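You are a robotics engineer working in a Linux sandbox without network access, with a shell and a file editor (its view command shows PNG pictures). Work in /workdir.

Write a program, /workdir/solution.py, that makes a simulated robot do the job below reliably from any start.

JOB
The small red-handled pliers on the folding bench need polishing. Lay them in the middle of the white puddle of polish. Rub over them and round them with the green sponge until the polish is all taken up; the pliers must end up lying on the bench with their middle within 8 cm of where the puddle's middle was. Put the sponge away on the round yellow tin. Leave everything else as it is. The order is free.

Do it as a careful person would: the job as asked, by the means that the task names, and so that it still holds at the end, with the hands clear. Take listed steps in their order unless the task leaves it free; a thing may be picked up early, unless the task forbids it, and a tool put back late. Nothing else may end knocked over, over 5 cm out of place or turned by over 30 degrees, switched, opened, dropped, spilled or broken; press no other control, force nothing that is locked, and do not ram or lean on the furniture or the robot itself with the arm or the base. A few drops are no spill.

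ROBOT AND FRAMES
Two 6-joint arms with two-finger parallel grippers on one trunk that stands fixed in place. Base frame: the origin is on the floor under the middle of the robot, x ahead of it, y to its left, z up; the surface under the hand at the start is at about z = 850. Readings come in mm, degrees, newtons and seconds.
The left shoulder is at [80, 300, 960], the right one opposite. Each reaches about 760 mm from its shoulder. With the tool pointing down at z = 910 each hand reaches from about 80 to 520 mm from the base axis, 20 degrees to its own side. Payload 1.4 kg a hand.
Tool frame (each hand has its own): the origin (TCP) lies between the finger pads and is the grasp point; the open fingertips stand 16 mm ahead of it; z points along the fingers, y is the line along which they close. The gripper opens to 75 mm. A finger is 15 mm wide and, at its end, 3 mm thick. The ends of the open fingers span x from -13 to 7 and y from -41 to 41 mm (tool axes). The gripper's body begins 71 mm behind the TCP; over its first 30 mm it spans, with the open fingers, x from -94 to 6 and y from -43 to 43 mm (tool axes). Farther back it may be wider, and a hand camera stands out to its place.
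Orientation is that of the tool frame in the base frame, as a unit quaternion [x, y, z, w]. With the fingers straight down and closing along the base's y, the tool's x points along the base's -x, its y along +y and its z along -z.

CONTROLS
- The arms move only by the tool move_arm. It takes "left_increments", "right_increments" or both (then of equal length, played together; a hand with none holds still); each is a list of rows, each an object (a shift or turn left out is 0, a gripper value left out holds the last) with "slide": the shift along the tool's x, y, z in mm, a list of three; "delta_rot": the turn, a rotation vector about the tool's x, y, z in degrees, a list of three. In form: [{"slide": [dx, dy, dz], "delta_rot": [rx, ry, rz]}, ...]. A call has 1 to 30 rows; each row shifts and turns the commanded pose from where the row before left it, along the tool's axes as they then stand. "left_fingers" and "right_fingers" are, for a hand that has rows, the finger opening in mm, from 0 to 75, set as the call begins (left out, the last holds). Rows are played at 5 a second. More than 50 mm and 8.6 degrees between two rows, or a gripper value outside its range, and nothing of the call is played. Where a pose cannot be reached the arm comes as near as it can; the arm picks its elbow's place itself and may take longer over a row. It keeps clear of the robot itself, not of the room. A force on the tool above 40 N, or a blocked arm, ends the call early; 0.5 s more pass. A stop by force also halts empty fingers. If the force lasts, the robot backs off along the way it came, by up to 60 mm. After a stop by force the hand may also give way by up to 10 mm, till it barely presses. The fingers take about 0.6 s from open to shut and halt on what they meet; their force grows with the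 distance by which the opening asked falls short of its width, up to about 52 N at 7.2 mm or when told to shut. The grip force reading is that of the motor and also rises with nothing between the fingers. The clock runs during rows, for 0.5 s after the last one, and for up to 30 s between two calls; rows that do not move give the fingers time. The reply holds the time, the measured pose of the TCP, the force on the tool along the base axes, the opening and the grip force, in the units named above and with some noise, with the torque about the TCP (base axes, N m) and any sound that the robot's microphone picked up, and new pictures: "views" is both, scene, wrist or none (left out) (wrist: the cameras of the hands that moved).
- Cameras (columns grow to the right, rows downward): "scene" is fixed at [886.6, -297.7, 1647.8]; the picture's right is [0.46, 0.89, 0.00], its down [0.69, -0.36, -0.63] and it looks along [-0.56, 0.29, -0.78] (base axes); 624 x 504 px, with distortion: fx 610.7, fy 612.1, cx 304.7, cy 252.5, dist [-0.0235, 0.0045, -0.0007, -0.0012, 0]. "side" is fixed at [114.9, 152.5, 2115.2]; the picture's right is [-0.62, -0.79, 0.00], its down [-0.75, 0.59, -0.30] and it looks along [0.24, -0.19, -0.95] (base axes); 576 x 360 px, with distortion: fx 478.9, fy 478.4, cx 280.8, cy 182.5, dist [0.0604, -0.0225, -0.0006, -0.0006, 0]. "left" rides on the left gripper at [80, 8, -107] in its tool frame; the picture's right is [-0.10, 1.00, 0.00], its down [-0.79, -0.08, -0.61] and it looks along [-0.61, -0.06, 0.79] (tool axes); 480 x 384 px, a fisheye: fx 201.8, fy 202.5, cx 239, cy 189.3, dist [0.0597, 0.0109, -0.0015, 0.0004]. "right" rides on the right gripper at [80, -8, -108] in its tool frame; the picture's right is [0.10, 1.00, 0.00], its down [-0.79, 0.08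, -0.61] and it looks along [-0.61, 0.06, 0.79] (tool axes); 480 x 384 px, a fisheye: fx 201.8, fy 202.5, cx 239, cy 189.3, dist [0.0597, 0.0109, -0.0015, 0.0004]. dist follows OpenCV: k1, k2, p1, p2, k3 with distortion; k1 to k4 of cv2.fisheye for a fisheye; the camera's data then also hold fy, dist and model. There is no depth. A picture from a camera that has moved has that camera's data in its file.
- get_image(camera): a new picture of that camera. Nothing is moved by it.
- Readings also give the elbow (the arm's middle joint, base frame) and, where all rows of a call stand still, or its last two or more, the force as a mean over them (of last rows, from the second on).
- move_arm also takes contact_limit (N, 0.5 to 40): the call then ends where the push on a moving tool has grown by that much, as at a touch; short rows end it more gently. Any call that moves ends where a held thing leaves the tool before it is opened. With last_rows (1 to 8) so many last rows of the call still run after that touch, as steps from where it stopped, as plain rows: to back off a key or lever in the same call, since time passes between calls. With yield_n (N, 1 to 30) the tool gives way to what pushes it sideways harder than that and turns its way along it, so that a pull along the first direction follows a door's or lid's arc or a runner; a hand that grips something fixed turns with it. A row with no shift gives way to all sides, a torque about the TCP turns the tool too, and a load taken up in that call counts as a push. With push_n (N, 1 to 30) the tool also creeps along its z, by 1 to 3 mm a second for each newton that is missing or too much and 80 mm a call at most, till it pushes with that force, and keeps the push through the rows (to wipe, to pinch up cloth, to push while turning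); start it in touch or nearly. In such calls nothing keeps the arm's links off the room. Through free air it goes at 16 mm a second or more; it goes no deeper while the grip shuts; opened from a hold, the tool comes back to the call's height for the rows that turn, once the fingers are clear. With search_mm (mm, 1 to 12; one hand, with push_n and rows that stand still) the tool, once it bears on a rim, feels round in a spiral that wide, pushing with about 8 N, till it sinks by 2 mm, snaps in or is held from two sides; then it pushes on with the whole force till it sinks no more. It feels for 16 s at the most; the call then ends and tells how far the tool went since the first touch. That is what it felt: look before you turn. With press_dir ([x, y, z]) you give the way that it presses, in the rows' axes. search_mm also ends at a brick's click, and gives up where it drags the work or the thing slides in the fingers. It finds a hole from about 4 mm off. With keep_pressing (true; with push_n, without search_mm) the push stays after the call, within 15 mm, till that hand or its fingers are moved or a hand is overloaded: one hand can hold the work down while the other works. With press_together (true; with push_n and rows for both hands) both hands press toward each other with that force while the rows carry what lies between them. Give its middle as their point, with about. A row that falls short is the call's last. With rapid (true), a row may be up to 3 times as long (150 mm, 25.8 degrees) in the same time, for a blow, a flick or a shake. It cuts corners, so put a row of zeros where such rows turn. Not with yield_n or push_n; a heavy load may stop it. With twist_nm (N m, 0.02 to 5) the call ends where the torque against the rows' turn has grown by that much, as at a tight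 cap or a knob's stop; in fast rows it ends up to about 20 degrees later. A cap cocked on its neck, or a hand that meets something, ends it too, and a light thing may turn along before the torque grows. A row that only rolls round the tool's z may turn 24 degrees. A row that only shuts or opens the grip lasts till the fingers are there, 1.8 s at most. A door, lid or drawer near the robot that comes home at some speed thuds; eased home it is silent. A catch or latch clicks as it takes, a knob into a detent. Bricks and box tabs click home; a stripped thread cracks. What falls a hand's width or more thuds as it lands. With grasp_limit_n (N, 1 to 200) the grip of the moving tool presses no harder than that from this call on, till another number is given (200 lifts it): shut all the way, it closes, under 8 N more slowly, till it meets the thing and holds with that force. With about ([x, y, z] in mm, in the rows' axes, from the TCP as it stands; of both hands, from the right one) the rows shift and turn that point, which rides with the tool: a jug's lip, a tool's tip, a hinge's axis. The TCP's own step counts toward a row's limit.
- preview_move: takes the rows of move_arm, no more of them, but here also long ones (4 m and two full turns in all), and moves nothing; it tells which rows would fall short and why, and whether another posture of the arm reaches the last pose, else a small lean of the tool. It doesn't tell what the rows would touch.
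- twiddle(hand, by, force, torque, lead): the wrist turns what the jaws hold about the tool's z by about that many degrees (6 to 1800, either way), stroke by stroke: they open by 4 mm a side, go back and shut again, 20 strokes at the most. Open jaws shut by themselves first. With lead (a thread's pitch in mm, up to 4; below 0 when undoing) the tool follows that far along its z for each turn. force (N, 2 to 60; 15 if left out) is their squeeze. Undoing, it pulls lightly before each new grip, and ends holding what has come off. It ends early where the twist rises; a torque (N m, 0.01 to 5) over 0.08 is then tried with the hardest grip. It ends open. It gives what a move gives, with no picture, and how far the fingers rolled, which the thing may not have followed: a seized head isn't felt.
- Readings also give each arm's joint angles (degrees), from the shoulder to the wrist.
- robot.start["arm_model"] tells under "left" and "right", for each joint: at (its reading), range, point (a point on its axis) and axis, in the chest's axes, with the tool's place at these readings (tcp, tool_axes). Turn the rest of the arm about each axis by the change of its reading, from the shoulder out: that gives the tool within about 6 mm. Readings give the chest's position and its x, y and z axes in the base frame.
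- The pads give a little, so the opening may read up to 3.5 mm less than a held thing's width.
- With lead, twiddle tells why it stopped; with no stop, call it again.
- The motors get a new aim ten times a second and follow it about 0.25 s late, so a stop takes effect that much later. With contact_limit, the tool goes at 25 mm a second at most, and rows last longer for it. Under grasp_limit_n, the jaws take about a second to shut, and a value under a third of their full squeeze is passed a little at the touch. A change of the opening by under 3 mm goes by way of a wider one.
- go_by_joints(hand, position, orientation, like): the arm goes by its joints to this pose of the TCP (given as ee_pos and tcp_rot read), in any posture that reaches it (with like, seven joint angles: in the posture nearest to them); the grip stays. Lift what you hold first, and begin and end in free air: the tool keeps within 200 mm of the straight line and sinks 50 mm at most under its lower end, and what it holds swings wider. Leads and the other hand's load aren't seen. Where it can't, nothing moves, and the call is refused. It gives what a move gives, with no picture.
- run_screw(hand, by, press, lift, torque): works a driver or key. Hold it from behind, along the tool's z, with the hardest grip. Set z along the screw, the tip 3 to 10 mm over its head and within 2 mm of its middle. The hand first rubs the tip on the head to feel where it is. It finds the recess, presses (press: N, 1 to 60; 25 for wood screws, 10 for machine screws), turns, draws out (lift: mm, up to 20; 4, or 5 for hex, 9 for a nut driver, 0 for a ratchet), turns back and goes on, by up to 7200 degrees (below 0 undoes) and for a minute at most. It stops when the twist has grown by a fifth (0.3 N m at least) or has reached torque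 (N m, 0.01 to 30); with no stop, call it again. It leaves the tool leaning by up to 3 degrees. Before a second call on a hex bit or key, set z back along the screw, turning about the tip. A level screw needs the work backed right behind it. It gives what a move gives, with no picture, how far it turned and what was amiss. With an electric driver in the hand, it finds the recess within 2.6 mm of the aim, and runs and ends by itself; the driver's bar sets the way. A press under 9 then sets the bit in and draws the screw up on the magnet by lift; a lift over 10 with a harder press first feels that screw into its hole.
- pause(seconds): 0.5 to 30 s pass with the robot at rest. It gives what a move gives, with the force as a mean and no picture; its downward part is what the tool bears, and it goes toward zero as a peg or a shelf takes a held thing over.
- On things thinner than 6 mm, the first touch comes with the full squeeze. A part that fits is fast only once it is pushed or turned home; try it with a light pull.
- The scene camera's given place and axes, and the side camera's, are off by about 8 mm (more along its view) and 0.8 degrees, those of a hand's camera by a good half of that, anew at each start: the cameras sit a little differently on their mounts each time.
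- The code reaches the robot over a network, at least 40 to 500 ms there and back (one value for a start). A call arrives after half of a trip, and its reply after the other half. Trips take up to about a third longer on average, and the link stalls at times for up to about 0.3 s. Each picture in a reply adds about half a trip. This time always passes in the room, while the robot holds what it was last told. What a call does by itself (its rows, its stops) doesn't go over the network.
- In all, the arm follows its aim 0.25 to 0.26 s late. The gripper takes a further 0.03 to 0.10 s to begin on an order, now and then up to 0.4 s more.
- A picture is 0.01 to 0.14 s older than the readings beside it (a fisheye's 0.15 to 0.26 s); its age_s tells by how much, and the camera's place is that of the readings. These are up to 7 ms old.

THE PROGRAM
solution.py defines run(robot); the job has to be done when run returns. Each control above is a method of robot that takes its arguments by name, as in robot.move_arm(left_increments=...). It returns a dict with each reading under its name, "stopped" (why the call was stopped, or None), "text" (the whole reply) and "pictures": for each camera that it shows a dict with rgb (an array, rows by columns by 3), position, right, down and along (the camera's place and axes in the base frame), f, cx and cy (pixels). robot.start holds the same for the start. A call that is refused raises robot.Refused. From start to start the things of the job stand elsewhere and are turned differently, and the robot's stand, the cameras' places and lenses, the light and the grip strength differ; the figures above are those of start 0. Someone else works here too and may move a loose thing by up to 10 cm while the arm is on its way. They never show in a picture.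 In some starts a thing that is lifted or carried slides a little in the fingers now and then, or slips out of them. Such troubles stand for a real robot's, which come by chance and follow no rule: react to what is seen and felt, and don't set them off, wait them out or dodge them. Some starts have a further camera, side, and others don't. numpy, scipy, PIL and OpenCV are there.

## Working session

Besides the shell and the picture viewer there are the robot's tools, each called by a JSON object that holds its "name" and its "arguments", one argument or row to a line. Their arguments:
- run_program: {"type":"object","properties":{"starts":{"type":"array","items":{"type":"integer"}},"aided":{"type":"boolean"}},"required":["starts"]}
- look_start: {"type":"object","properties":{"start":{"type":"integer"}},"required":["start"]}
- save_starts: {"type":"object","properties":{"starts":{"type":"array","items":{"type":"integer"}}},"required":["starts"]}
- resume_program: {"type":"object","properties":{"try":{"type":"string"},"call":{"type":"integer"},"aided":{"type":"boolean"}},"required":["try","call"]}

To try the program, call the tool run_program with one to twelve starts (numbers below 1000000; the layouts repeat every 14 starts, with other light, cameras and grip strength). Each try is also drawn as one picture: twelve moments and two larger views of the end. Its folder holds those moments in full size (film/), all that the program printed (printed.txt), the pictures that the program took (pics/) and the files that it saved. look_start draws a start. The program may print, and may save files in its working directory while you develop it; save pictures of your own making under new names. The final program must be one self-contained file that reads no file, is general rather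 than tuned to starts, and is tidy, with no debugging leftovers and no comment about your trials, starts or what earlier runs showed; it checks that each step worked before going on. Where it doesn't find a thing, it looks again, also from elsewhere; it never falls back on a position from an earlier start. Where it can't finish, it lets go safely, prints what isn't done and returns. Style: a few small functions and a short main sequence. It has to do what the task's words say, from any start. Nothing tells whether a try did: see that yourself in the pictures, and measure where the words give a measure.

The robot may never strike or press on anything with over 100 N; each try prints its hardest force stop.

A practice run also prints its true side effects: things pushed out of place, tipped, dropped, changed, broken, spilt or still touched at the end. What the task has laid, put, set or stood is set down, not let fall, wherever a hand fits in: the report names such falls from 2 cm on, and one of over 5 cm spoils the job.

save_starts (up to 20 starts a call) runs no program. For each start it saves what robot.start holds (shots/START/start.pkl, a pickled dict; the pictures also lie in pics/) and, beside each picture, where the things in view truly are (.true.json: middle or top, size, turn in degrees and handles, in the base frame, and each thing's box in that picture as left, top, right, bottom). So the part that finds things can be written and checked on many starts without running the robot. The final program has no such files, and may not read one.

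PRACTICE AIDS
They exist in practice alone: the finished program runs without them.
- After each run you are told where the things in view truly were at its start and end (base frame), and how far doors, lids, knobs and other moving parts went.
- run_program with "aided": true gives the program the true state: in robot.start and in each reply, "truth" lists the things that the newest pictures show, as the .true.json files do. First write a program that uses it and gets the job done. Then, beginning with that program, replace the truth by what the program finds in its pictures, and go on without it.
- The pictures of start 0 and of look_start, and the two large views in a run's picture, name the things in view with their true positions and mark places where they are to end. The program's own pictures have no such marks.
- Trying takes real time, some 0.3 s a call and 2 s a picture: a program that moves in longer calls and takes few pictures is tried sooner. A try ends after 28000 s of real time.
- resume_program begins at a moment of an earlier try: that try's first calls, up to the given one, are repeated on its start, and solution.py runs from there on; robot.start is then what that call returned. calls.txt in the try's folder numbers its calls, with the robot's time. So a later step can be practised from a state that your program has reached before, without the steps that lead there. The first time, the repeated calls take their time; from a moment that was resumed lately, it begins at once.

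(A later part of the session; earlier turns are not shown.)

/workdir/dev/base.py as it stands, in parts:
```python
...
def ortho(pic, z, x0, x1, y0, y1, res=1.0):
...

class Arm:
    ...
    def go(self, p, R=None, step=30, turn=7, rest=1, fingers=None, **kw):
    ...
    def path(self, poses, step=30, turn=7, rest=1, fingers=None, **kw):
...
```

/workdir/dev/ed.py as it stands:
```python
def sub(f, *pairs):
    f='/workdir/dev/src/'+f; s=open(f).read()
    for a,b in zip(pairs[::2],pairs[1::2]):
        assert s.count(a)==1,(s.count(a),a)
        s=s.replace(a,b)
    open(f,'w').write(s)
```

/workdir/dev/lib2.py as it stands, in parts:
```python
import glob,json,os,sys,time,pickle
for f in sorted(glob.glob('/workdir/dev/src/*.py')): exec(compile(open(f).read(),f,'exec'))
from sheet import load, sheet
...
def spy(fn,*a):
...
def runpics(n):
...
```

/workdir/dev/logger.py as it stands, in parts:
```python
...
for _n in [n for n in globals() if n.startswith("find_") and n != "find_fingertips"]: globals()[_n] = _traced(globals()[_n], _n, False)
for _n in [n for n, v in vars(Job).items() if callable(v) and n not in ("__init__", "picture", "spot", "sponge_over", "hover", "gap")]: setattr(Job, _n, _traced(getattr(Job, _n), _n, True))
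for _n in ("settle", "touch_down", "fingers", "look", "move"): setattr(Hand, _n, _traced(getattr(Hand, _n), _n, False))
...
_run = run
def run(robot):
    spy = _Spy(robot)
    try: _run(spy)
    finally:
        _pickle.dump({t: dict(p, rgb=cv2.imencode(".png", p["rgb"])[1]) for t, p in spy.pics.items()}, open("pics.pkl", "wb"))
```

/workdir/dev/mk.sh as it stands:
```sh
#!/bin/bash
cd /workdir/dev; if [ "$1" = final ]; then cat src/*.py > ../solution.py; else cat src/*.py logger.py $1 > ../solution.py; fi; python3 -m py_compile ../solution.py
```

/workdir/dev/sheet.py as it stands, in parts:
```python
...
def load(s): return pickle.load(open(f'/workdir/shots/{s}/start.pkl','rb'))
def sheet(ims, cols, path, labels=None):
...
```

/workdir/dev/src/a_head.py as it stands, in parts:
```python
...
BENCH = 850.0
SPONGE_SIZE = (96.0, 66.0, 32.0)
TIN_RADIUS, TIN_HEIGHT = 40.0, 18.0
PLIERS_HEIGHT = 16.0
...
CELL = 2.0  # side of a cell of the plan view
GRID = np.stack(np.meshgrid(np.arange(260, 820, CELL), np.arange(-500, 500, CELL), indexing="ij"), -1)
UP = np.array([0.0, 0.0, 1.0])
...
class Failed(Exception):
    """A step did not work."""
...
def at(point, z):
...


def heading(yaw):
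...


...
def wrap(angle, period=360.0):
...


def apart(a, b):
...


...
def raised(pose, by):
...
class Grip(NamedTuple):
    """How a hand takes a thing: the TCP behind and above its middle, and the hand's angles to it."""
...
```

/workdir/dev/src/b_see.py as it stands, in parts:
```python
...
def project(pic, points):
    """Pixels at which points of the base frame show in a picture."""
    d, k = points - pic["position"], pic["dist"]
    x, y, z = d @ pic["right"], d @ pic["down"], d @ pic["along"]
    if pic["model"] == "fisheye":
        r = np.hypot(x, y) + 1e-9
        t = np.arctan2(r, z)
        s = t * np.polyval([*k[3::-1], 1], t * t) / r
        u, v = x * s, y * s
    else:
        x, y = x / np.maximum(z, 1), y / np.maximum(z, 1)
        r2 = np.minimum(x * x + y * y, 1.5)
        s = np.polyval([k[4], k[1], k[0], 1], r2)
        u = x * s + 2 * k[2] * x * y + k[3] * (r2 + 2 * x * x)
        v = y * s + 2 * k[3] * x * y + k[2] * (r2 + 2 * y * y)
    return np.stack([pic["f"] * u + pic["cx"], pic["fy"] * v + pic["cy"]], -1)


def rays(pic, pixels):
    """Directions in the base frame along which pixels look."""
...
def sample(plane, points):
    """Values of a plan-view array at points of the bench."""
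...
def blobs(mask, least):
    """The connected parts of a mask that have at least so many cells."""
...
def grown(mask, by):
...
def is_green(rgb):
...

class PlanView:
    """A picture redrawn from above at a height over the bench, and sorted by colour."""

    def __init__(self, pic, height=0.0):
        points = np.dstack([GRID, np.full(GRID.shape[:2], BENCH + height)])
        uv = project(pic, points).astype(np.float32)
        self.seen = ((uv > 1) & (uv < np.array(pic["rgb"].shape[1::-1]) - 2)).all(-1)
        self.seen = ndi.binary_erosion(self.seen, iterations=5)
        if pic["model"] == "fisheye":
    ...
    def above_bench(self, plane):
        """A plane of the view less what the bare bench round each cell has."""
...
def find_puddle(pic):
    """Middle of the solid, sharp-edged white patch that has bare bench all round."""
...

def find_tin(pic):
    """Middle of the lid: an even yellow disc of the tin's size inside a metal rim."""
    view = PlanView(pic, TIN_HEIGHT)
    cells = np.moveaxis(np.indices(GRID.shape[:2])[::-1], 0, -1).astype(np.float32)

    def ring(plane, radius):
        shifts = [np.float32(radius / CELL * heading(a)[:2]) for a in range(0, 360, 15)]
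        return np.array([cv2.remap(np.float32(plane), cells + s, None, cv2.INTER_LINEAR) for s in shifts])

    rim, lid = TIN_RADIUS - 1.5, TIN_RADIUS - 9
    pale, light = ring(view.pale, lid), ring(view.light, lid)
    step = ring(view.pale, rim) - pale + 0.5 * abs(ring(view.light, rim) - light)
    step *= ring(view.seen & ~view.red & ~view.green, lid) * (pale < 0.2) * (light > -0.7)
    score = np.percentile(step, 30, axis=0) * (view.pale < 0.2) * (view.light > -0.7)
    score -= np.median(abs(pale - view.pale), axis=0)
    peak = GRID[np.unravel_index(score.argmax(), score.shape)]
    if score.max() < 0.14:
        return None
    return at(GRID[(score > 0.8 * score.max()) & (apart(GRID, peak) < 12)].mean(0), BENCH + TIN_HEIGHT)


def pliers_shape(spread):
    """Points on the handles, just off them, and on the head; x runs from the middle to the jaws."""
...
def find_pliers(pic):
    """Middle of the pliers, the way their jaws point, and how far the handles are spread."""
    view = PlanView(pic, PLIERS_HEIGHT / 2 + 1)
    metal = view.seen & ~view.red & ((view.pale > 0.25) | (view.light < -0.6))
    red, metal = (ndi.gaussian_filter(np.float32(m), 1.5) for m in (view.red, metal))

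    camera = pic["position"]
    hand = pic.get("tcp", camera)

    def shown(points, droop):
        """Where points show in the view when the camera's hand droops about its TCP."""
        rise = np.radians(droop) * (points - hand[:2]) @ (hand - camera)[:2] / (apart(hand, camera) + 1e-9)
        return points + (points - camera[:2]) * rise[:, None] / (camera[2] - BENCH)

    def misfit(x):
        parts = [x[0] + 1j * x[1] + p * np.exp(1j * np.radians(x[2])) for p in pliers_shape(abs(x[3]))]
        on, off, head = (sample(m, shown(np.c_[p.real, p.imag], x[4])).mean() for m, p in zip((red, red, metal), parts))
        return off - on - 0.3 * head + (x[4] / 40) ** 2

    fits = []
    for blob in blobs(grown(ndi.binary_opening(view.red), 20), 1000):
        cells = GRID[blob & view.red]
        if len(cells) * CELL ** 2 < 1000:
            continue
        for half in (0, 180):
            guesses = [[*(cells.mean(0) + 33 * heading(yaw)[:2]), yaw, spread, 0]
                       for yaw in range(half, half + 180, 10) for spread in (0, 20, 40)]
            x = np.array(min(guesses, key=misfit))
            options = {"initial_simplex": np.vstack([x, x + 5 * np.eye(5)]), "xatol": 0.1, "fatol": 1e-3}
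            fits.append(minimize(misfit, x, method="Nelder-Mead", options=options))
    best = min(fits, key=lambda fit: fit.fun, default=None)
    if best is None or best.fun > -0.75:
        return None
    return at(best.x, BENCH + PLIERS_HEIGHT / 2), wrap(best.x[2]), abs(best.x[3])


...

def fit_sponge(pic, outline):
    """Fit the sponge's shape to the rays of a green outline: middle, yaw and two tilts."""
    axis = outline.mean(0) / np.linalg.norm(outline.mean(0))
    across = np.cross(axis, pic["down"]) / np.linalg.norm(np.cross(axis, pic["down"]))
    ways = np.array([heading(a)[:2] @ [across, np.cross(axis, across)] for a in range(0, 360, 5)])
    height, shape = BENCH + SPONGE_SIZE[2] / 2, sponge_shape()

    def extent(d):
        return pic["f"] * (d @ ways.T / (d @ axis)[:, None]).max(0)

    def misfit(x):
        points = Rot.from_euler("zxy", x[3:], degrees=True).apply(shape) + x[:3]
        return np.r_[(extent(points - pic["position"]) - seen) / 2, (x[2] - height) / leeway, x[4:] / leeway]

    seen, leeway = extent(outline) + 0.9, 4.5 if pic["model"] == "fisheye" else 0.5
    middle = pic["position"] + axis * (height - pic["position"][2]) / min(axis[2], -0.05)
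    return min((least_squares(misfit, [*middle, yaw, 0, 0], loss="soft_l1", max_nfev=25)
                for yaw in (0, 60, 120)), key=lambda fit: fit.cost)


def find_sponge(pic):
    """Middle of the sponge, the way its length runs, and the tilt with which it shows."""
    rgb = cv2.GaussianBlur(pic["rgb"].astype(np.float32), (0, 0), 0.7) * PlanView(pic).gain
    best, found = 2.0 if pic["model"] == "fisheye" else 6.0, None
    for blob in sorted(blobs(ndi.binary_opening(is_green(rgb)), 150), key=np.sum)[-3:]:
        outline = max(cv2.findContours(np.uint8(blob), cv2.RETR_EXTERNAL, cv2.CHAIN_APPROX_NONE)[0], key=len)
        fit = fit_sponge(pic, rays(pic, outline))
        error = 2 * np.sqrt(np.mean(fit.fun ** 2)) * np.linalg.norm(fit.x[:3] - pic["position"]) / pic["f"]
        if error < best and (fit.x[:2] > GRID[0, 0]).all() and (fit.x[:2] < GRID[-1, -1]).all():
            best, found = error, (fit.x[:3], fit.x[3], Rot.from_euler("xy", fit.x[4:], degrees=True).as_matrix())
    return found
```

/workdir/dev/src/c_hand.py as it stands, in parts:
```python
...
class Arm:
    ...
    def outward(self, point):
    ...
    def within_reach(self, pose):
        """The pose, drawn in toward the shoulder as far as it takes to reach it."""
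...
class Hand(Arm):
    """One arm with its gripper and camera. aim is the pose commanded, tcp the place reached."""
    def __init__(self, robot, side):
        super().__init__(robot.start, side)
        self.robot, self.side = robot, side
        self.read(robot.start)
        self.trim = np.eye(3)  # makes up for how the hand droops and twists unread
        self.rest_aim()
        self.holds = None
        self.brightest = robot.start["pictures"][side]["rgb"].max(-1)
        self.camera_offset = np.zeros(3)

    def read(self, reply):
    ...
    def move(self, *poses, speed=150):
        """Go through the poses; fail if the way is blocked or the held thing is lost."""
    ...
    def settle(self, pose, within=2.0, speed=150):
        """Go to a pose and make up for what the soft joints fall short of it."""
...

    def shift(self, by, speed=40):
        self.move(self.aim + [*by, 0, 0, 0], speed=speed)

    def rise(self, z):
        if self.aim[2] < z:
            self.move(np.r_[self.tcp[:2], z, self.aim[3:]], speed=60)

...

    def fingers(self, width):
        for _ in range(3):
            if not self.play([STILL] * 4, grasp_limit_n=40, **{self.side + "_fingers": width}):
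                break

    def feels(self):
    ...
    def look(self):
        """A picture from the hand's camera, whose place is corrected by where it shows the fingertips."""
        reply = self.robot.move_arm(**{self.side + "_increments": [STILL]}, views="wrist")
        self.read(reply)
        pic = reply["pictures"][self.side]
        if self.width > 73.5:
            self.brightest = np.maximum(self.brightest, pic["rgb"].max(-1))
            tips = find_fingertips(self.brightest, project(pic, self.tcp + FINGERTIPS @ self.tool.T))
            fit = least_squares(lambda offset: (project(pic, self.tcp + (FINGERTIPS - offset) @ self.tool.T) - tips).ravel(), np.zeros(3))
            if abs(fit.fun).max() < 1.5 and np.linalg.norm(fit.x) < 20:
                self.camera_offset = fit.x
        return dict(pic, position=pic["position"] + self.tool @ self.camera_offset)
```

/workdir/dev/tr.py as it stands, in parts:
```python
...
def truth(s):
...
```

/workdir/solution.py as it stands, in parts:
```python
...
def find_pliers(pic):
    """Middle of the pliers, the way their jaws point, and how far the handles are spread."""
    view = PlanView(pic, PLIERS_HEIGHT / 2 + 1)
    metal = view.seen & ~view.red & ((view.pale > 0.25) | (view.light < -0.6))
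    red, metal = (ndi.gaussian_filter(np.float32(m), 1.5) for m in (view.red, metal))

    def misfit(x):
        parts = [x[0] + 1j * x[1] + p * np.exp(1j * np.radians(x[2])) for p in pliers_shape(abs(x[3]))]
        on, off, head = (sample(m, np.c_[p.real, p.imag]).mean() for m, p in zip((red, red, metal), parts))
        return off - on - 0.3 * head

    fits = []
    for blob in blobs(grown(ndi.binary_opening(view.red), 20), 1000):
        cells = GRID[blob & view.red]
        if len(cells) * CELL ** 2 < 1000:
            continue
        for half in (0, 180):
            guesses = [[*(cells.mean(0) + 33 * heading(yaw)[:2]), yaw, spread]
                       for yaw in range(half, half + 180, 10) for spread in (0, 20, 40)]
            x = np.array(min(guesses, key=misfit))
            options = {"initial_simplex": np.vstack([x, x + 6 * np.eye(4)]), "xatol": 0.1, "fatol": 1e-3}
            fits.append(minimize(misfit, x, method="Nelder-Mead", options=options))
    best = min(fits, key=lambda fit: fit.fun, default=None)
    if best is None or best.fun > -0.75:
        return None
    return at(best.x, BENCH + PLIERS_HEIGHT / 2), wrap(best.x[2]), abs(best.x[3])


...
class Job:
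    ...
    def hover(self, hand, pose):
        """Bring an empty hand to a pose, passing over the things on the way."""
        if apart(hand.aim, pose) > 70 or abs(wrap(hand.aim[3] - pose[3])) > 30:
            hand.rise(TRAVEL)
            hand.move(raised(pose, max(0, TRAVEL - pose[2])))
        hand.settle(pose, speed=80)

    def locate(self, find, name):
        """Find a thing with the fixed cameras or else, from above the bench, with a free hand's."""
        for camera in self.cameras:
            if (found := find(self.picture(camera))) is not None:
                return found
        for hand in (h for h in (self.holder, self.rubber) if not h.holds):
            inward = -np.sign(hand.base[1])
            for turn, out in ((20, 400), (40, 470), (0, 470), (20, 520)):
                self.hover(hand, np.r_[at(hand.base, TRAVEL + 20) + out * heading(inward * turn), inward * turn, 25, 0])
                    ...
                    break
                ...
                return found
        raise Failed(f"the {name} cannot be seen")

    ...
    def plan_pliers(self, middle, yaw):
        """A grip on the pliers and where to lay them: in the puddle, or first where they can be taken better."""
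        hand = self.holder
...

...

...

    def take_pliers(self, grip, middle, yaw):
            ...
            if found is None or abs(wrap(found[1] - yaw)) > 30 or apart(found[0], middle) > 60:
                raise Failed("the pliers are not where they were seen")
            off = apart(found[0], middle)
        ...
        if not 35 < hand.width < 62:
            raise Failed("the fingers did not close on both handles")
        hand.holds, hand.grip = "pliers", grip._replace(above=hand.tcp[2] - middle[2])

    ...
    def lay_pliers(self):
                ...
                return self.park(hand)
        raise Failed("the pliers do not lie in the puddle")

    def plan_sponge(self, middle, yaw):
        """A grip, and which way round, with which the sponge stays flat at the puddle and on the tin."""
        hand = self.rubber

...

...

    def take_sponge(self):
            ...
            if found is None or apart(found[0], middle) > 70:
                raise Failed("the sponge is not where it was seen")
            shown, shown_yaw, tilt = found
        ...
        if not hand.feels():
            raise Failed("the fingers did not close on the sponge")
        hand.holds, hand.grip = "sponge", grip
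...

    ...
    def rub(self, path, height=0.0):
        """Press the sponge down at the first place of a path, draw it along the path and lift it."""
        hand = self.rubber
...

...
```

View /workdir/my/a.png

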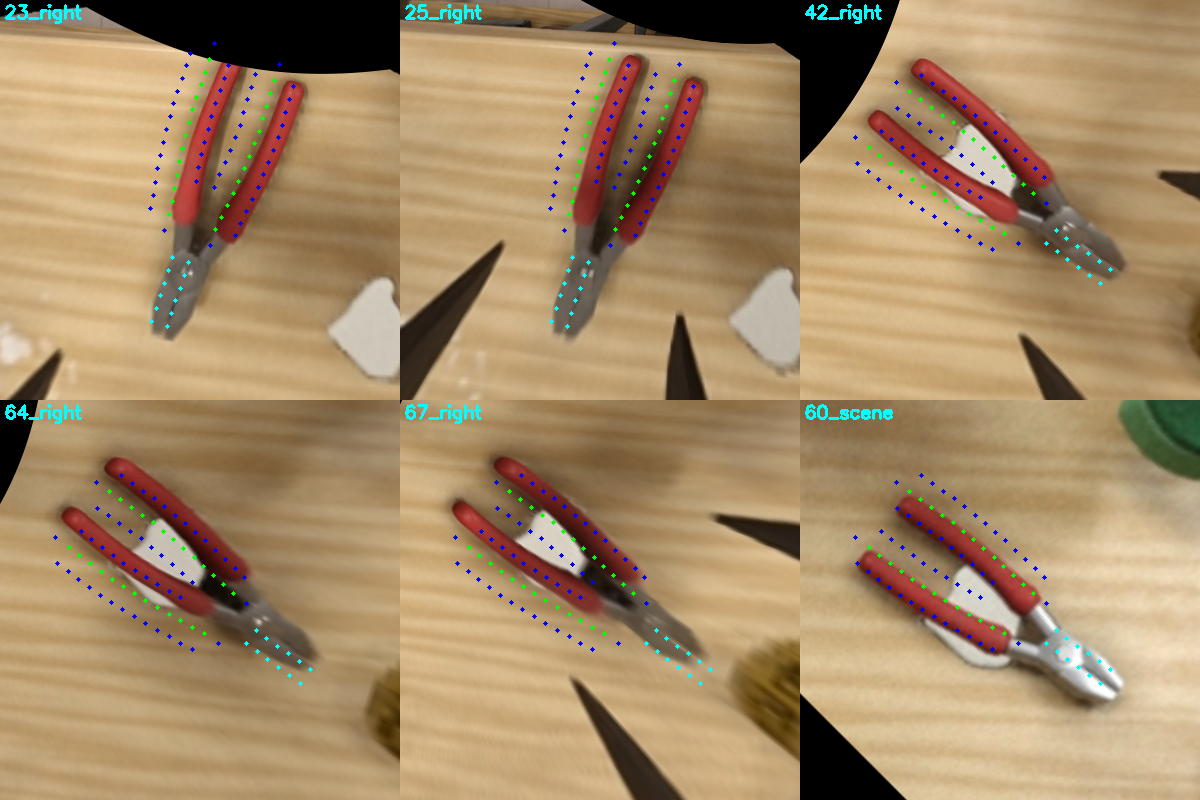

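```bash
cd /workdir/dev; cat > /tmp/e.py <<'EOF'
import sys,re; sys.path.insert(0,'/workdir/dev')
from ed import sub
s=open('/workdir/dev/src/b_see.py').read()
a=s.index('    camera = pic["position"]\n'); b=s.index('    fits = []\n')
s=s[:a]+'''    def misfit(x):
        parts = [x[0] + 1j * x[1] + p * np.exp(1j * np.radians(x[2])) for p in pliers_shape(abs(x[3]))]
        on, off, head = (sample(m, np.c_[p.real, p.imag]).mean() for m, p in zip((red, red, metal), parts))
        return off - on - 0.3 * head

'''+s[b:]
open('/workdir/dev/src/b_see.py','w').write(s)
sub('b_see.py','yaw, spread, 0]\n','yaw, spread]\n','5 * np.eye(5)','6 * np.eye(4)',
'''class PlanView:''','''def is_yellow(rgb):
    r, g, b = np.moveaxis(rgb, -1, 0)
    return (b < 0.58 * g) & (g > 0.75 * r) & (g < r)


class PlanView:''',
'''def find_tin(pic):''','''def find_polish(pic, area):
    """Places within an area of the plan view where there is polish on the bench."""
    view = PlanView(pic)
    pale, light = view.above_bench(view.pale), view.above_bench(view.light)
    return GRID[ndi.binary_opening(area & view.seen & (pale > 0.16) & (light > -0.25))]


def find_tin(pic):''',
'def fit_sponge(pic, outline):','def fit_sponge(pic, outline, rest):','a green outline','an outline',
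'height, shape = BENCH + SPONGE_SIZE[2] / 2,','height, shape = BENCH + rest + SPONGE_SIZE[2] / 2,',
'''def find_sponge(pic):
    """Middle of the sponge, the way its length runs, and the tilt with which it shows."""''','''def find_sponge(pic, rest=0.0):
    """Middle, yaw and tilt of the sponge lying at a height over the bench. Once soaked, it looks yellow."""''',
'''    for blob in sorted(blobs(ndi.binary_opening(is_green(rgb)), 150), key=np.sum)[-3:]:''',
'''    masks = (ndi.binary_opening(has_colour(rgb)) for has_colour in (is_green, is_yellow))
    for blob in (blob for mask in masks for blob in sorted(blobs(mask, 150), key=np.sum)[-3:]):''',
'rays(pic, outline))','rays(pic, outline), rest)')
s=open('/workdir/dev/src/c_hand.py').read()
a=s.index('    def rise(self'); b=s.index('    def fingers(self')
s=s[:a]+'''    def rise(self, z, *then):
        """Go straight up to at least a height, and on through further poses."""
        up = [np.r_[self.tcp[:2], z, self.aim[3:]]] if self.aim[2] < z else []
        self.move(*up, *then, speed=150 if then else 80)

    def touch_down(self, point, press=10):
        """Come down over the point where the TCP should stop, and aim so far below it."""
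        self.shift(point + 7 * UP - self.tcp)
        self.shift(point - press * UP - self.tcp)

'''+s[b:]
s=s.replace('''        return dict(pic, position=pic["position"] + self.tool @ self.camera_offset)
''','''        droop = self.tool @ self.trim.T @ self.tool.T
        position = self.tcp + droop @ (pic["position"] + self.tool @ self.camera_offset - self.tcp)
        return dict(pic, position=position, **{axis: droop @ pic[axis] for axis in ("right", "down", "along")})
''').replace("def shift(self, by, speed=40):","def shift(self, by, speed=50):")
open('/workdir/dev/src/c_hand.py','w').write(s)
EOF
python3 /tmp/e.py; cp src/d_job.py /tmp/d_job_old.py; cat > src/d_job.py <<'EOF'
# ---------------------------------------------------------------- the job

TRAVEL = BENCH + 115  # an empty hand passes over everything near at this height
CARRY = 42  # the sponge passes over the pliers and the tin with its underside this high
STEADYING = Grip(back=48, above=7, turn=0, pitch=35)  # far back on the handles, out of the sponge's way
# Places by the puddle: along the laid pliers toward their jaws, and across them away from the sponge's arm.
SPONGE_WAITS = (10, -140)
PLIERS_WAIT = (-70, 108)
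WIPE = np.array([(0, 0), (-45, 0), (45, 0), (45, 18), (-45, 18), (-45, -28), (45, -28), (0, 0)])


class Job:
    def __init__(self, robot):
        self.robot = robot
        self.rubber, self.holder = Hand(robot, "left"), Hand(robot, "right")
        self.cameras = {name: np.zeros(3) for name in ("scene", "side") if name in robot.start["pictures"]}

    # ------------------------------------------------------------ looking

    def picture(self, camera):
        pic = self.robot.get_image(camera=camera)["pictures"][camera]
        return dict(pic, position=pic["position"] + self.cameras[camera])

    def park(self, hand):
        pose = np.r_[at(hand.base, TRAVEL + 20) + [220, 0, 0], 0, 10, 0]
        if not np.allclose(hand.aim, pose):
            hand.rise(TRAVEL, pose)

    def hover(self, hand, pose, within=2.0):
        """Bring an empty hand to a pose, passing over the things on the way."""
        if apart(hand.aim, pose) > 70 or abs(wrap(hand.aim[3] - pose[3])) > 30:
            hand.rise(TRAVEL, raised(pose, max(0, TRAVEL - pose[2])))
        hand.settle(pose, within, speed=100)

    def locate(self, find, name):
        """Find a thing with the fixed cameras or else, from above the bench, with a free hand's."""
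        for camera in self.cameras:
            if (found := find(self.picture(camera))) is not None:
                return found
        for hand in (h for h in (self.holder, self.rubber) if not h.holds):
            inward = -np.sign(hand.base[1])
            for turn, out in ((20, 400), (40, 470), (0, 470), (20, 520)):
                place = at(hand.base, TRAVEL + 20) + out * heading(inward * turn)
                hand.rise(TRAVEL, np.r_[place, inward * turn, 25, 0])
                if (found := find(hand.look())) is not None:
                    break
            self.park(hand)
            if found is not None:
                return found
        raise Failed(f"the {name} cannot be seen")

    def survey(self):
        """Find the puddle closely, set the fixed cameras right by it, and note where the bench is clear."""
        self.park(self.holder)
        self.park(self.rubber)
        self.puddle = self.locate(find_puddle, "puddle")
        pics = {camera: self.picture(camera) for camera in self.cameras}
        pliers, yaw, _ = self.locate(find_pliers, "pliers")
        sponge = self.locate(find_sponge, "sponge")[0]
        if (pliers[1] - sponge[1]) * self.holder.base[1] < 0:
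            self.holder, self.rubber = self.rubber, self.holder
        wood = np.any([PlanView(pic).wood for pic in pics.values()], axis=0)
        self.edge = GRID[np.argmax(wood[:, 150:350].mean(1) > 0.6), 0, 0]
        clear = wood | (GRID[..., 0] < self.edge + 25) | (apart(GRID, sponge) < 85) | (apart(GRID, self.puddle) < 60)
        for along in (-60, 0, 60):
            clear |= apart(GRID, pliers + along * heading(yaw)) < 60
        self.room = ndi.distance_transform_edt(~ndi.binary_opening(~clear, iterations=5)) * CELL
        for height in (80, 50):
            self.hover(self.holder, np.r_[self.puddle + height * UP, self.holder.outward(self.puddle), 28, 0], 10)
            if (found := find_puddle(self.holder.look())) is not None:
                self.puddle = found
        for camera, pic in pics.items():
            if (shown := find_puddle(pic)) is not None and apart(shown, self.puddle) < 60:
                self.cameras[camera] += self.puddle - shown
        self.rub_yaw = self.rubber.outward(self.puddle)
        self.lay_yaw = self.rub_yaw - 90 * np.sign(self.holder.base[1])

    def spot(self, along, across):
        return self.puddle + along * heading(self.lay_yaw) + across * heading(self.rub_yaw)

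    # ------------------------------------------------------------ the pliers

    def plan_pliers(self, middle, yaw, spread):
        """A grip on the pliers and where to lay them: in the puddle, or first where they can be taken better."""
        hand = self.holder
        goals = [(0, at(self.puddle, middle[2]), self.lay_yaw)]
        for swing, out, turn in product((-15, 0, 15), (390, 430), (-85, -70, 70, 85)):
            way = hand.outward(middle) + swing
            spot = at(hand.base + out * heading(way), middle[2])
            body = spot + np.outer((-85, -40, 0, 40, 85), heading(way + turn))
            gap = min(sample(self.room, body).min(), body[:, 0].min() - self.edge, apart(body, self.puddle).min() - 50)
            goals.append((15 + 0.2 * max(0, 45 - gap) + 0.01 * apart(spot, middle), spot, way + turn))
        back = max(10 - spread, -20)  # spread handles are taken nearer the hinge
        grips = [Grip(back, 7, *angles) for angles in product((0, 180), (30, 20, 40, 10, 0), (0, 4, -4, 8, -8))]

        def cost(plan):
            grip, (extra, spot, spot_yaw) = plan
            ease = min(hand.ease(grip.pose(middle, yaw)), hand.ease(raised(grip.pose(spot, spot_yaw), 20)))
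            return extra + 2 * abs(grip.lean) - min(ease, 15) - 10 * min(ease, 0)

        grip, (_, spot, spot_yaw) = min(product(grips, goals), key=cost)
        return grip, spot, spot_yaw

    def take_pliers(self, grip, middle, yaw):
        hand = self.holder
        for height in (70, 42, 42, 42):
            self.hover(hand, raised(grip.pose(middle, yaw), height), 8)
            found = find_pliers(hand.look())
            if found is None or abs(wrap(found[1] - yaw)) > 30 or apart(found[0], middle) > 60:
                raise Failed("the pliers are not where they were seen")
            off = apart(found[0], middle)
            middle, yaw, _ = found
            if height < 50 and off < 12:
                break
        pose = grip.pose(middle, yaw)
        hand.settle(raised(pose, 27), 3, speed=80)
        hand.touch_down(pose[:3])
        hand.fingers(0)
        if not 25 < hand.width < 62:
            raise Failed("the fingers did not close on both handles")
        hand.holds, hand.grip = "pliers", grip._replace(above=hand.tcp[2] - middle[2])

    def carry_pliers(self, spot, yaw):
        hand = self.holder
        pose = hand.grip.pose(at(spot, BENCH + PLIERS_HEIGHT / 2), yaw)
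        hand.rise(pose[2] + 45)
        hand.settle(raised(pose, 36), 15, speed=120)
        hand.touch_down(pose[:3], press=7)

    def let_go(self, hand):
        hand.holds = None
        hand.fingers(75)
        hand.rise(hand.tcp[2] + 65)

    def lay_pliers(self):
        """Lay the pliers in the middle of the puddle, unless they lie there, and tell how they lie."""
        hand = self.holder
        found = self.locate(find_pliers, "pliers")
        for _ in range(5):
            middle, yaw, spread = found
            if apart(middle, self.puddle) < 22 and abs(wrap(yaw - self.lay_yaw)) < 15 and spread < 5:
                self.park(hand)
                return middle, yaw
            grip, spot, spot_yaw = self.plan_pliers(*found)
            self.take_pliers(grip, middle, yaw)
            self.carry_pliers(spot, spot_yaw)
            self.let_go(hand)
            if (found := find_pliers(hand.look())) is None:
                break
        raise Failed("the pliers do not lie in the puddle")

    # ------------------------------------------------------------ the sponge

    def plan_sponge(self, middle, yaw, tin):
        """A grip, and which way round, with which the sponge stays flat at the puddle and on the tin."""
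        hand = self.rubber

        def cost(plan):
            grip, way = plan
            poses = (raised(grip.pose(middle, way), 30), grip.pose(at(self.puddle, middle[2]), self.rub_yaw),
                     grip.pose(at(tin, middle[2] + TIN_HEIGHT), hand.outward(tin)))
            eases = np.array([hand.ease(pose) for pose in poses])
            camera = poses[0][:3] - 135 * heading(way)
            gap = sample(self.room, camera)[0] if camera[0] > self.edge else np.inf
            return (0.4 * grip.pitch + 0.3 * grip.back + 0.3 * max(0, 40 - gap)
                    - np.minimum(eases, (12, 35, 25)).sum() - 10 * min(eases[0] - 3, 0))

        grips = [Grip(back, 8, 0, pitch) for back, pitch in product((6, 14, 20), (35, 40, 45, 49))]
        return min(product(grips, (yaw, yaw + 180)), key=cost)

    def take_sponge(self):
        hand = self.rubber
        middle, yaw, _ = self.locate(find_sponge, "sponge")
        grip, yaw = self.plan_sponge(middle, yaw, self.locate(find_tin, "tin"))
        for height in (75, 33, 31, 31, 31):
            self.hover(hand, raised(grip.pose(middle, yaw), height), height / 10)
            found = find_sponge(hand.look())
            if found is None or apart(found[0], middle) > 70:
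                raise Failed("the sponge is not where it was seen")
            middle, yaw = at(found[0], BENCH + SPONGE_SIZE[2] / 2), yaw + wrap(found[1] - yaw, 180)
            hand.trim = hand.trim @ hand.tool.T @ found[2] @ hand.tool
            if height < 50 and apart(grip.pose(middle, yaw), hand.tcp) < 5 and abs(wrap(yaw - hand.aim[3])) < 3:
                break
        pose = grip.pose(middle, yaw)
        for height in (24, 17, 8, 0):
            hand.shift(pose[:3] + height * UP - hand.tcp)
        hand.fingers(28)
        if not hand.feels():
            raise Failed("the fingers did not close on the sponge")
        hand.holds, hand.grip = "sponge", grip
        self.draw_sponge_back()

    def sponge_over(self, place, height):
        """The rubbing hand's pose with the sponge's underside at a height over a place by the puddle."""
        return self.rubber.grip.pose(at(self.spot(*place), BENCH + height + SPONGE_SIZE[2] / 2), self.rub_yaw)

    def draw_sponge_back(self):
        pose = self.sponge_over(SPONGE_WAITS, CARRY)
        self.rubber.rise(pose[2] + 8, pose)

    def rub(self, path, height=0.0):
        """Press the sponge down at the first place of a path, draw it along the path and lift it."""
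        hand = self.rubber
        hand.move(self.sponge_over(path[0], CARRY))
        hand.move(*(self.sponge_over(place, height - 18) for place in path),
                  self.sponge_over(path[-1], CARRY + 8), speed=60)

    # ------------------------------------------------------------ the steps

    def take_both(self):
        if not self.rubber.holds:
            self.take_sponge()
        if not self.holder.holds:
            self.take_pliers(STEADYING, *self.lay_pliers())

    def rub_pliers(self):
        self.take_both()
        self.rub([(30, 0), (72, 0)] * 2 + [(45, 0)], PLIERS_HEIGHT)
        for across in (78, -78):
            self.rub([(55, across), (15, across), (55, across)])

    def polish_left(self):
        hand = self.rubber
        hand.move(self.sponge_over((0, 45), CARRY + 6))
        along, across = ((GRID - self.puddle[:2]) @ heading(yaw)[:2] for yaw in (self.lay_yaw, self.rub_yaw))
        cells = find_polish(hand.look(), (np.hypot(along, across) < 95) & (across < 65))
        return (cells - self.puddle[:2]) @ np.c_[heading(self.lay_yaw), heading(self.rub_yaw)][:2]

    def wipe_up(self):
        """Lay the pliers aside and wipe where they lay until no polish shows."""
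        self.take_both()
        self.draw_sponge_back()
        self.carry_pliers(self.spot(*PLIERS_WAIT), self.lay_yaw)
        self.polish_left()
        middle = np.zeros(2)
        for round_ in range(6):
            self.rub(WIPE + middle)
            left = self.polish_left()
            if len(left):
                middle = np.clip(left.mean(0), (-25, -50), (25, 8))
            elif round_:
                break
        self.draw_sponge_back()
        for camera in self.cameras:
            self.picture(camera)
        self.carry_pliers(self.puddle, self.lay_yaw)
        self.rub([(30, 0), (72, 0), (30, 0)], PLIERS_HEIGHT)
        self.stand_back()

    def put_sponge_away(self):
        hand = self.rubber
        if not hand.holds:
            self.take_sponge()
        tin = self.locate(find_tin, "tin")
        for _ in range(3):
            pose = hand.grip.pose(at(tin, BENCH + CARRY + 6 + SPONGE_SIZE[2] / 2), hand.outward(tin))
            hand.move(pose - np.r_[90 * heading(pose[3] + 90 * np.sign(hand.base[1])), 0, 0, 0])
            if (seen := find_tin(hand.look())) is None:
                break
            if apart(seen, tin) < 25:
                tin = (tin + seen) / 2
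                break
            tin = seen
        pose = hand.within_reach(hand.grip.pose(tin + SPONGE_SIZE[2] / 2 * UP, hand.outward(tin)))
        hand.settle(raised(pose, CARRY - TIN_HEIGHT), 5)
        hand.touch_down(pose[:3], press=1)
        self.let_go(hand)
        find_sponge(hand.look(), TIN_HEIGHT)
        self.park(hand)
        if apart(self.locate(lambda pic: find_sponge(pic, TIN_HEIGHT), "sponge")[0], tin) > 28:
            raise Failed("the sponge does not lie on the tin")

    def check_pliers(self):
        if apart(self.locate(find_pliers, "pliers")[0], self.puddle) > 50:
            self.lay_pliers()

    def stand_back(self):
        """Clear the place of work: the sponge stays in the hand, anything else is let go."""
        if self.rubber.holds:
            self.draw_sponge_back()
        for hand in (self.rubber, self.holder):
            if hand.holds != "sponge":
                self.retire(hand)

    def retire(self, hand):
        """Set down what the hand holds where it is, let go and park."""
        if hand.holds:
            half = (SPONGE_SIZE[2] if hand.holds == "sponge" else PLIERS_HEIGHT) / 2
            if (drop := hand.tcp[2] - (BENCH + half + hand.grip.above)) > 4:
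                hand.shift(-(drop + 10) * UP)
        if hand.width < 73:
            self.let_go(hand)
        self.park(hand)

    def attempt(self, step, tries=4):
        """Carry out a step, beginning it anew with the place cleared whenever it goes wrong."""
        for again in range(tries):
            try:
                if again:
                    self.stand_back()
                step()
                return True
            except (Failed, self.robot.Refused) as trouble:
                print(f"Trouble: {trouble}.")
        return False


def run(robot):
    job = Job(robot)
    if not job.attempt(job.survey, 2):
        print("Not done: nothing was moved, since the things were not found.")
        return
    for step, what in ((job.lay_pliers, "laying the pliers in the puddle"),
                       (job.rub_pliers, "rubbing over and round the pliers"),
                       (job.wipe_up, "taking up all the polish"),
                       (job.put_sponge_away, "putting the sponge on the tin"),
                       (job.check_pliers, "leaving the pliers where the puddle was")):
        if not job.attempt(step):
            print(f"Not done: {what}.")
    for hand in (job.rubber, job.holder):
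        job.attempt(lambda: job.retire(hand))
EOF
python3 - <<'EOF'
s=open('/workdir/dev/logger.py').read()
s=s.replace('''    try: _run(spy)
''','''    try:
        _run(spy)
        for c in ("scene", "side"):
            if c in robot.start["pictures"]: spy.get_image(camera=c)
''').replace('"hover", "gap")','"hover", "gap", "attempt")')
open('/workdir/dev/logger.py','w').write(s)
EOF
./mk.sh; python3 - <<'EOF'
from lib2 import *
P=runpics(9)
pud=np.array([512,-63]); al,ac=((GRID-pud)@heading(y)[:2] for y in (51,-39))
for t in ('123_left','135_left','147_left','160_left','125_scene','162_scene','163_side'):
    c=find_polish(P[t],(np.hypot(al,ac)<95)&(ac<30)); print(t,len(c),c.mean(0))
print(find_sponge(P['194_left'],18)); print(find_sponge(P['45_scene']),find_sponge(P['181_left']),find_sponge(P['178_scene']))
EOF
cat t_see.py | head -40
```

```text
123_left 845 [504.  -68.1]
135_left 476 [517.  -67.2]
147_left 221 [522.7 -71.5]
160_left 95 [532.2 -55.2]
125_scene 547 [523.6 -60.9]
162_scene 34 [552.4 -51.5]
163_side 408 [503.7   3.6]
(array([608.8, 114.4, 886.8]), np.float64(-19.704754006128532), array([[ 1. , -0. ,  0. ],
       [ 0. ,  1. ,  0.1],
       [-0. , -0.1,  1. ]]))
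(array([446.1, 168.1, 865.8]), np.float64(110.24500865636061), array([[ 1. ,  0. , -0. ],
       [ 0. ,  1. ,  0.1],
       [ 0. , -0.1,  1. ]])) None None
from lib2 import *
E={k:[] for k in ('pl','sp','tin','pu')}; PU={}
t0=time.time()
for s in range(int(sys.argv[1]),int(sys.argv[2])):
    T=truth(s); P=load(s)['pictures']
    for c in ('scene','side'):
        if c not in P: continue
        pic=P[c]
        r,l=spy(find_pliers,pic); sc=-l['best'].fun if l['best'] is not None else 0
        if r is None: print(s,c,'no pliers',round(sc,2))
        else:
            e=apart(r[0],T['pliers']['centre']); a=wrap(r[1]-T['pliers']['yaw']); E['pl'].append([e,a,r[2],100*sc])
            if e>35 or abs(a)>8 or r[2]>6: print(s,c,'pliers',E['pl'][-1])
        r,l=spy(find_sponge,pic)
        if r is None: print(s,c,'no sponge')
        else:
            e=apart(r[0],T['sponge']['centre']); E['sp'].append([e,l['best']])
            if e>35: print(s,c,'sponge',e)
        r,l=spy(find_tin,pic); sc=l['score']; far=apart(GRID,T['wax tin']['centre'])>60
        if r is None: print(s,c,'no tin',sc.max())
        else:
            e=apart(r,T['wax tin']['centre']); E['tin'].append([e,100*sc.max(),100*sc[far].max()])
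            if e>35: print(s,c,'tin',e)
        r,l=spy(find_puddle,pic)
        if r is None: print(s,c,'no puddle')
        else: PU.setdefault(s%14,[]).append((s,c,r)); E['pu'].append([100*l['best']])
for k,v in E.items(): print(k,len(v),np.percentile(v,[0,5,50,95,100],axis=0).T.round(1).tolist())
for k,v in sorted(PU.items()):
    m=np.median([r for s,c,r in v],0); print(k,m,[(s,c,r) for s,c,r in v if apart(r,m)>35])
print(time.time()-t0)
```

```bash
cd /workdir/dev; cat > t_sp.py <<'EOF'
from lib2 import *
t0=time.time(); E=[]
for s in range(int(sys.argv[1]),int(sys.argv[2])):
    T=truth(s); P=load(s)['pictures']
    for c in ('scene','side'):
        r,l=spy(find_sponge,P[c])
        if r is None: print(s,c,'no sponge')
        else:
            e=apart(r[0],T['sponge']['centre']); E.append(l['best'])
            if e>45: print(s,c,'sponge',r[0],l['best'],T['wax tin']['centre'])
print(np.percentile(E,[5,50,95,100]),time.time()-t0)
EOF
python3 t_sp.py 0 30 & python3 t_sp.py 30 60; wait; python3 - <<'EOF'
from lib2 import *
P=runpics(9); ims=[]
tags=('135_left','147_left','160_left','162_scene','163_side')
for t in tags:
    v=PlanView(P[t]); pale=v.above_bench(v.pale)
    ims.append(cv2.resize(ortho(P[t],850,400,640,-180,60,2),(300,300)))
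for t in tags:
    v=PlanView(P[t]); pale=v.above_bench(v.pale)
    ims.append(cv2.applyColorMap(cv2.resize(np.uint8(np.clip(pale[70:190,160:280]*400+100,0,255)),(300,300)),cv2.COLORMAP_JET)[...,::-1].copy())
sheet(ims,5,'/workdir/my/a.png',tags*2)
EOF
```

```text
11 side no sponge
12 scene no sponge
14 scene no sponge
24 scene no sponge
25 side no sponge
[1.2 1.9 3.3 4.8] 7.331998825073242
31 scene no sponge
33 scene no sponge
39 side no sponge
44 scene no sponge
48 scene no sponge
52 scene no sponge
53 side no sponge
[1.1 1.8 3.5 5.5] 7.59476637840271
```

View /workdir/my/a.png

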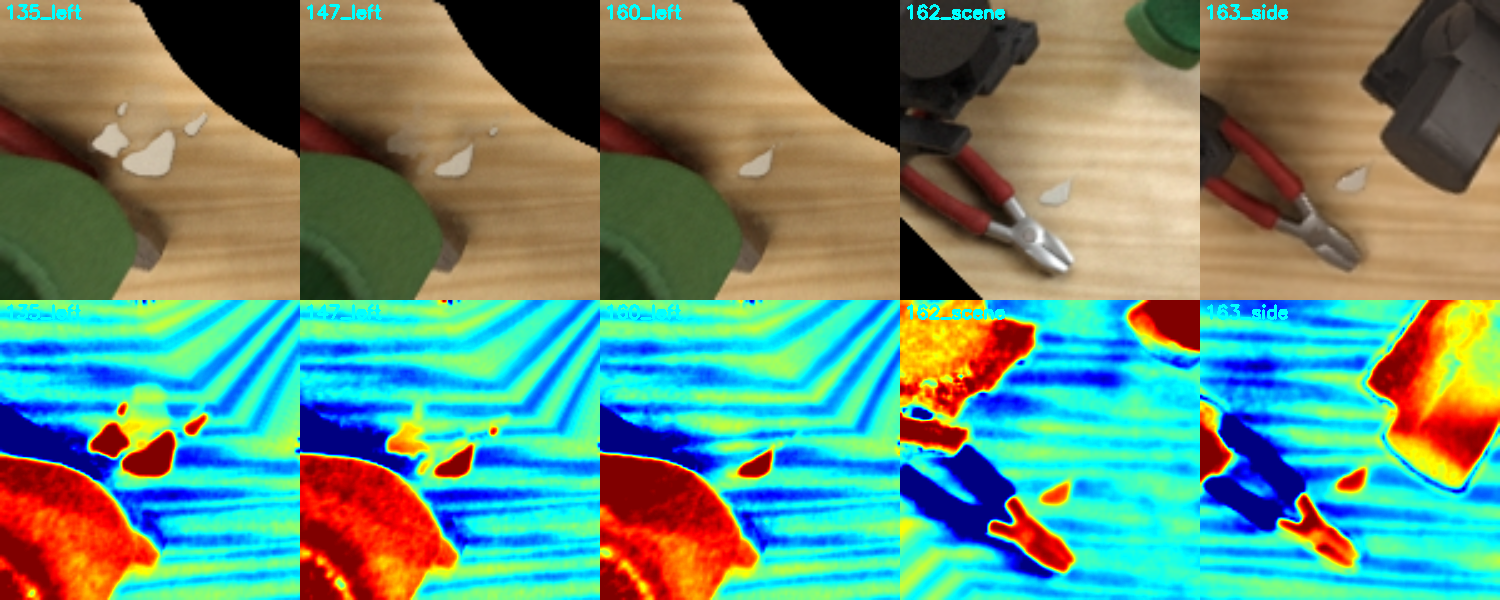

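```bash
cd /workdir/dev; python3 - <<'EOF'
from ed import sub
sub('b_see.py','area & view.seen & (pale > 0.16) & (light > -0.25))]','area & view.seen & ~grown(view.green, 6) & (pale > 0.16) & (light > -0.4))]')
EOF
./mk.sh
```

```text
(no output)
```

{"name": "run_program", "arguments": {
  "starts": [0,1,6,7],
  "aided": true
}}

```text
start 0: the program ran to its end; ended at 222 s after 129 calls; force stops 1, the hardest at 40 N; side effects: none; picture: runs/010_start0/film.png
truly, at the start (base frame, mm): pliers middle [454.0, -261.0, 858.0], turned 3.0 degrees; folding bench top [738.0, -400.0, 850.0], turned -90.0 degrees; sponge middle [462.0, 93.0, 866.0]; wax tin middle [687.0, 18.0, 859.0], turned 64.0 degrees; shoe middle [558.0, 281.0, 887.0], turned -90.0 degrees; shoe middle [558.0, 399.0, 887.0], turned -90.0 degrees; shoe dryer dial middle [788.0, 155.0, 914.0], turned to 0.0 degrees (shut 0.0, open 90.0)
truly, at the end (base frame, mm): pliers middle [573.0, -171.0, 858.0], turned 49.0 degrees; folding bench top [738.0, -400.0, 850.0], turned -90.0 degrees; sponge middle [686.0, 27.0, 884.0]; wax tin middle [686.0, 16.0, 859.0], turned 65.0 degrees; shoe middle [558.0, 281.0, 887.0], turned -90.0 degrees; shoe middle [558.0, 399.0, 887.0], turned -90.0 degrees
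truly, parts that move: shoe dryer dial turns from 0 (shut) to 90 (open) degrees: 0 at the start, 0 to 0 on the way, 0 at the end; shoe dryer lid turns from 0 (shut) to 100 (open) degrees: -0 at the start, -0 to -0 on the way, -0 at the end
Trouble: the left hand was stopped in row 6 (left hand): the force on the tool passed its limit at 40 N (the readings are from after the stop) (hand on the other arm); the commanded pose is now the measured one.

start 1: the program ran to its end; ended at 516 s after 283 calls; force stops 2, the hardest at 40 N; side effects: none; picture: runs/010_start1/film.png
truly, at the start (base frame, mm): pliers middle [404.0, -184.0, 858.0], turned -166.0 degrees; folding bench top [688.0, -250.0, 850.0], turned -90.0 degrees; sponge middle [474.0, 156.0, 866.0]; wax tin middle [594.0, 300.0, 859.0], turned 160.0 degrees; shoe middle [508.0, 431.0, 887.0], turned -90.0 degrees; shoe middle [508.0, 549.0, 887.0], turned -90.0 degrees; shoe dryer dial middle [738.0, 305.0, 914.0], turned to 0.0 degrees (shut 0.0, open 90.0); ironing pad middle [578.0, -650.0, 854.0], turned -90.0 degrees; tea towel middle [578.0, -653.0, 859.0], its own corners [[429.0, -456.0, 859.0], [429.0, -818.0, 862.0], [709.0, -837.0, 860.0], [708.0, -476.0, 865.0]], 100% lying open
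truly, at the end (base frame, mm): pliers middle [525.0, -23.0, 858.0], turned 53.0 degrees; folding bench top [688.0, -250.0, 850.0], turned -90.0 degrees; sponge middle [536.0, 126.0, 897.0]; wax tin middle [591.0, 307.0, 859.0], turned 165.0 degrees
truly, parts that move: shoe dryer dial turns from 0 (shut) to 90 (open) degrees: 0 at the start, 0 to 0 on the way, 0 at the end; shoe dryer lid turns from 0 (shut) to 100 (open) degrees: -0 at the start, -0 to -0 on the way, -0 at the end
Trouble: the pliers are not where they were seen.
Trouble: the right hand was stopped in row 2 (right hand): the force on the tool passed its limit at 40 N (the readings are from after the stop); the commanded pose is now the measured one.
Trouble: the sponge cannot be seen.
Trouble: the sponge cannot be seen.
Trouble: the sponge cannot be seen.
Not done: putting the sponge on the tin.
Trouble: the right hand was stopped in row 3 (right hand): the force on the tool passed its limit at 40 N (the readings are from after the stop); the commanded pose is now the measured one.

start 6: the program ran to its end; ended at 457 s after 269 calls; force stops 2, the hardest at 40 N; side effects: none; picture: runs/010_start6/film.png
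truly, at the start (base frame, mm): pliers middle [446.0, -265.0, 858.0], turned -167.0 degrees; folding bench top [688.0, -250.0, 850.0], turned -90.0 degrees; sponge middle [395.0, 20.0, 866.0]; wax tin middle [545.0, 241.0, 859.0], turned 117.0 degrees; shoe middle [508.0, 431.0, 887.0], turned -90.0 degrees; shoe middle [508.0, 549.0, 887.0], turned -90.0 degrees; shoe dryer dial middle [738.0, 305.0, 914.0], turned to 0.0 degrees (shut 0.0, open 90.0); ironing pad middle [578.0, -650.0, 854.0], turned -90.0 degrees; tea towel middle [578.0, -653.0, 859.0], its own corners [[429.0, -456.0, 859.0], [429.0, -818.0, 862.0], [709.0, -837.0, 860.0], [708.0, -476.0, 865.0]], 100% lying open
truly, at the end (base frame, mm): pliers middle [530.0, -25.0, 858.0], turned 55.0 degrees; folding bench top [688.0, -250.0, 850.0], turned -90.0 degrees; sponge middle [545.0, 247.0, 884.0]; wax tin middle [545.0, 241.0, 859.0], turned 117.0 degrees; shoe middle [508.0, 431.0, 887.0], turned -90.0 degrees; shoe middle [508.0, 549.0, 887.0], turned -90.0 degrees
truly, parts that move: shoe dryer dial turns from 0 (shut) to 90 (open) degrees: 0 at the start, 0 to 0 on the way, 0 at the end; shoe dryer lid turns from 0 (shut) to 100 (open) degrees: -0 at the start, -0 to -0 on the way, -0 at the end
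Trouble: the left hand was stopped in row 3 (left hand): the force on the tool passed its limit at 40 N (the readings are from after the stop); the commanded pose is now the measured one.
Trouble: the left hand was stopped in row 6 (left hand): the force on the tool passed its limit at 40 N (the readings are from after the stop) (hand on the other arm); the commanded pose is now the measured one.
Trouble: the pliers slipped out of the right hand.

start 7: the program ran to its end; ended at 213 s after 110 calls; force stops 0; side effects: none; picture: runs/010_start7/film.png
truly, at the start (base frame, mm): pliers middle [433.0, -94.0, 858.0], turned 2.0 degrees; folding bench top [688.0, -250.0, 850.0], turned -90.0 degrees; sponge middle [483.0, 139.0, 866.0]; wax tin middle [684.0, 131.0, 859.0], turned 46.0 degrees; shoe middle [508.0, 431.0, 887.0], turned -90.0 degrees; shoe middle [508.0, 549.0, 887.0], turned -90.0 degrees; shoe dryer dial middle [738.0, 305.0, 914.0], turned to 0.0 degrees (shut 0.0, open 90.0); ironing pad middle [578.0, -650.0, 854.0], turned -90.0 degrees; tea towel middle [578.0, -653.0, 859.0], its own corners [[429.0, -456.0, 859.0], [429.0, -818.0, 862.0], [709.0, -837.0, 860.0], [708.0, -476.0, 865.0]], 100% lying open
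truly, at the end (base frame, mm): pliers middle [535.0, -5.0, 858.0], turned 59.0 degrees; folding bench top [688.0, -250.0, 850.0], turned -90.0 degrees; sponge middle [689.0, 140.0, 884.0]; wax tin middle [684.0, 131.0, 859.0], turned 46.0 degrees; shoe middle [508.0, 431.0, 887.0], turned -90.0 degrees; shoe middle [508.0, 549.0, 887.0], turned -90.0 degrees
truly, parts that move: shoe dryer dial turns from 0 (shut) to 90 (open) degrees: 0 at the start, 0 to 0 on the way, 0 at the end; shoe dryer lid turns from 0 (shut) to 100 (open) degrees: -0 at the start, -0 to -0 on the way, -0 at the end
```

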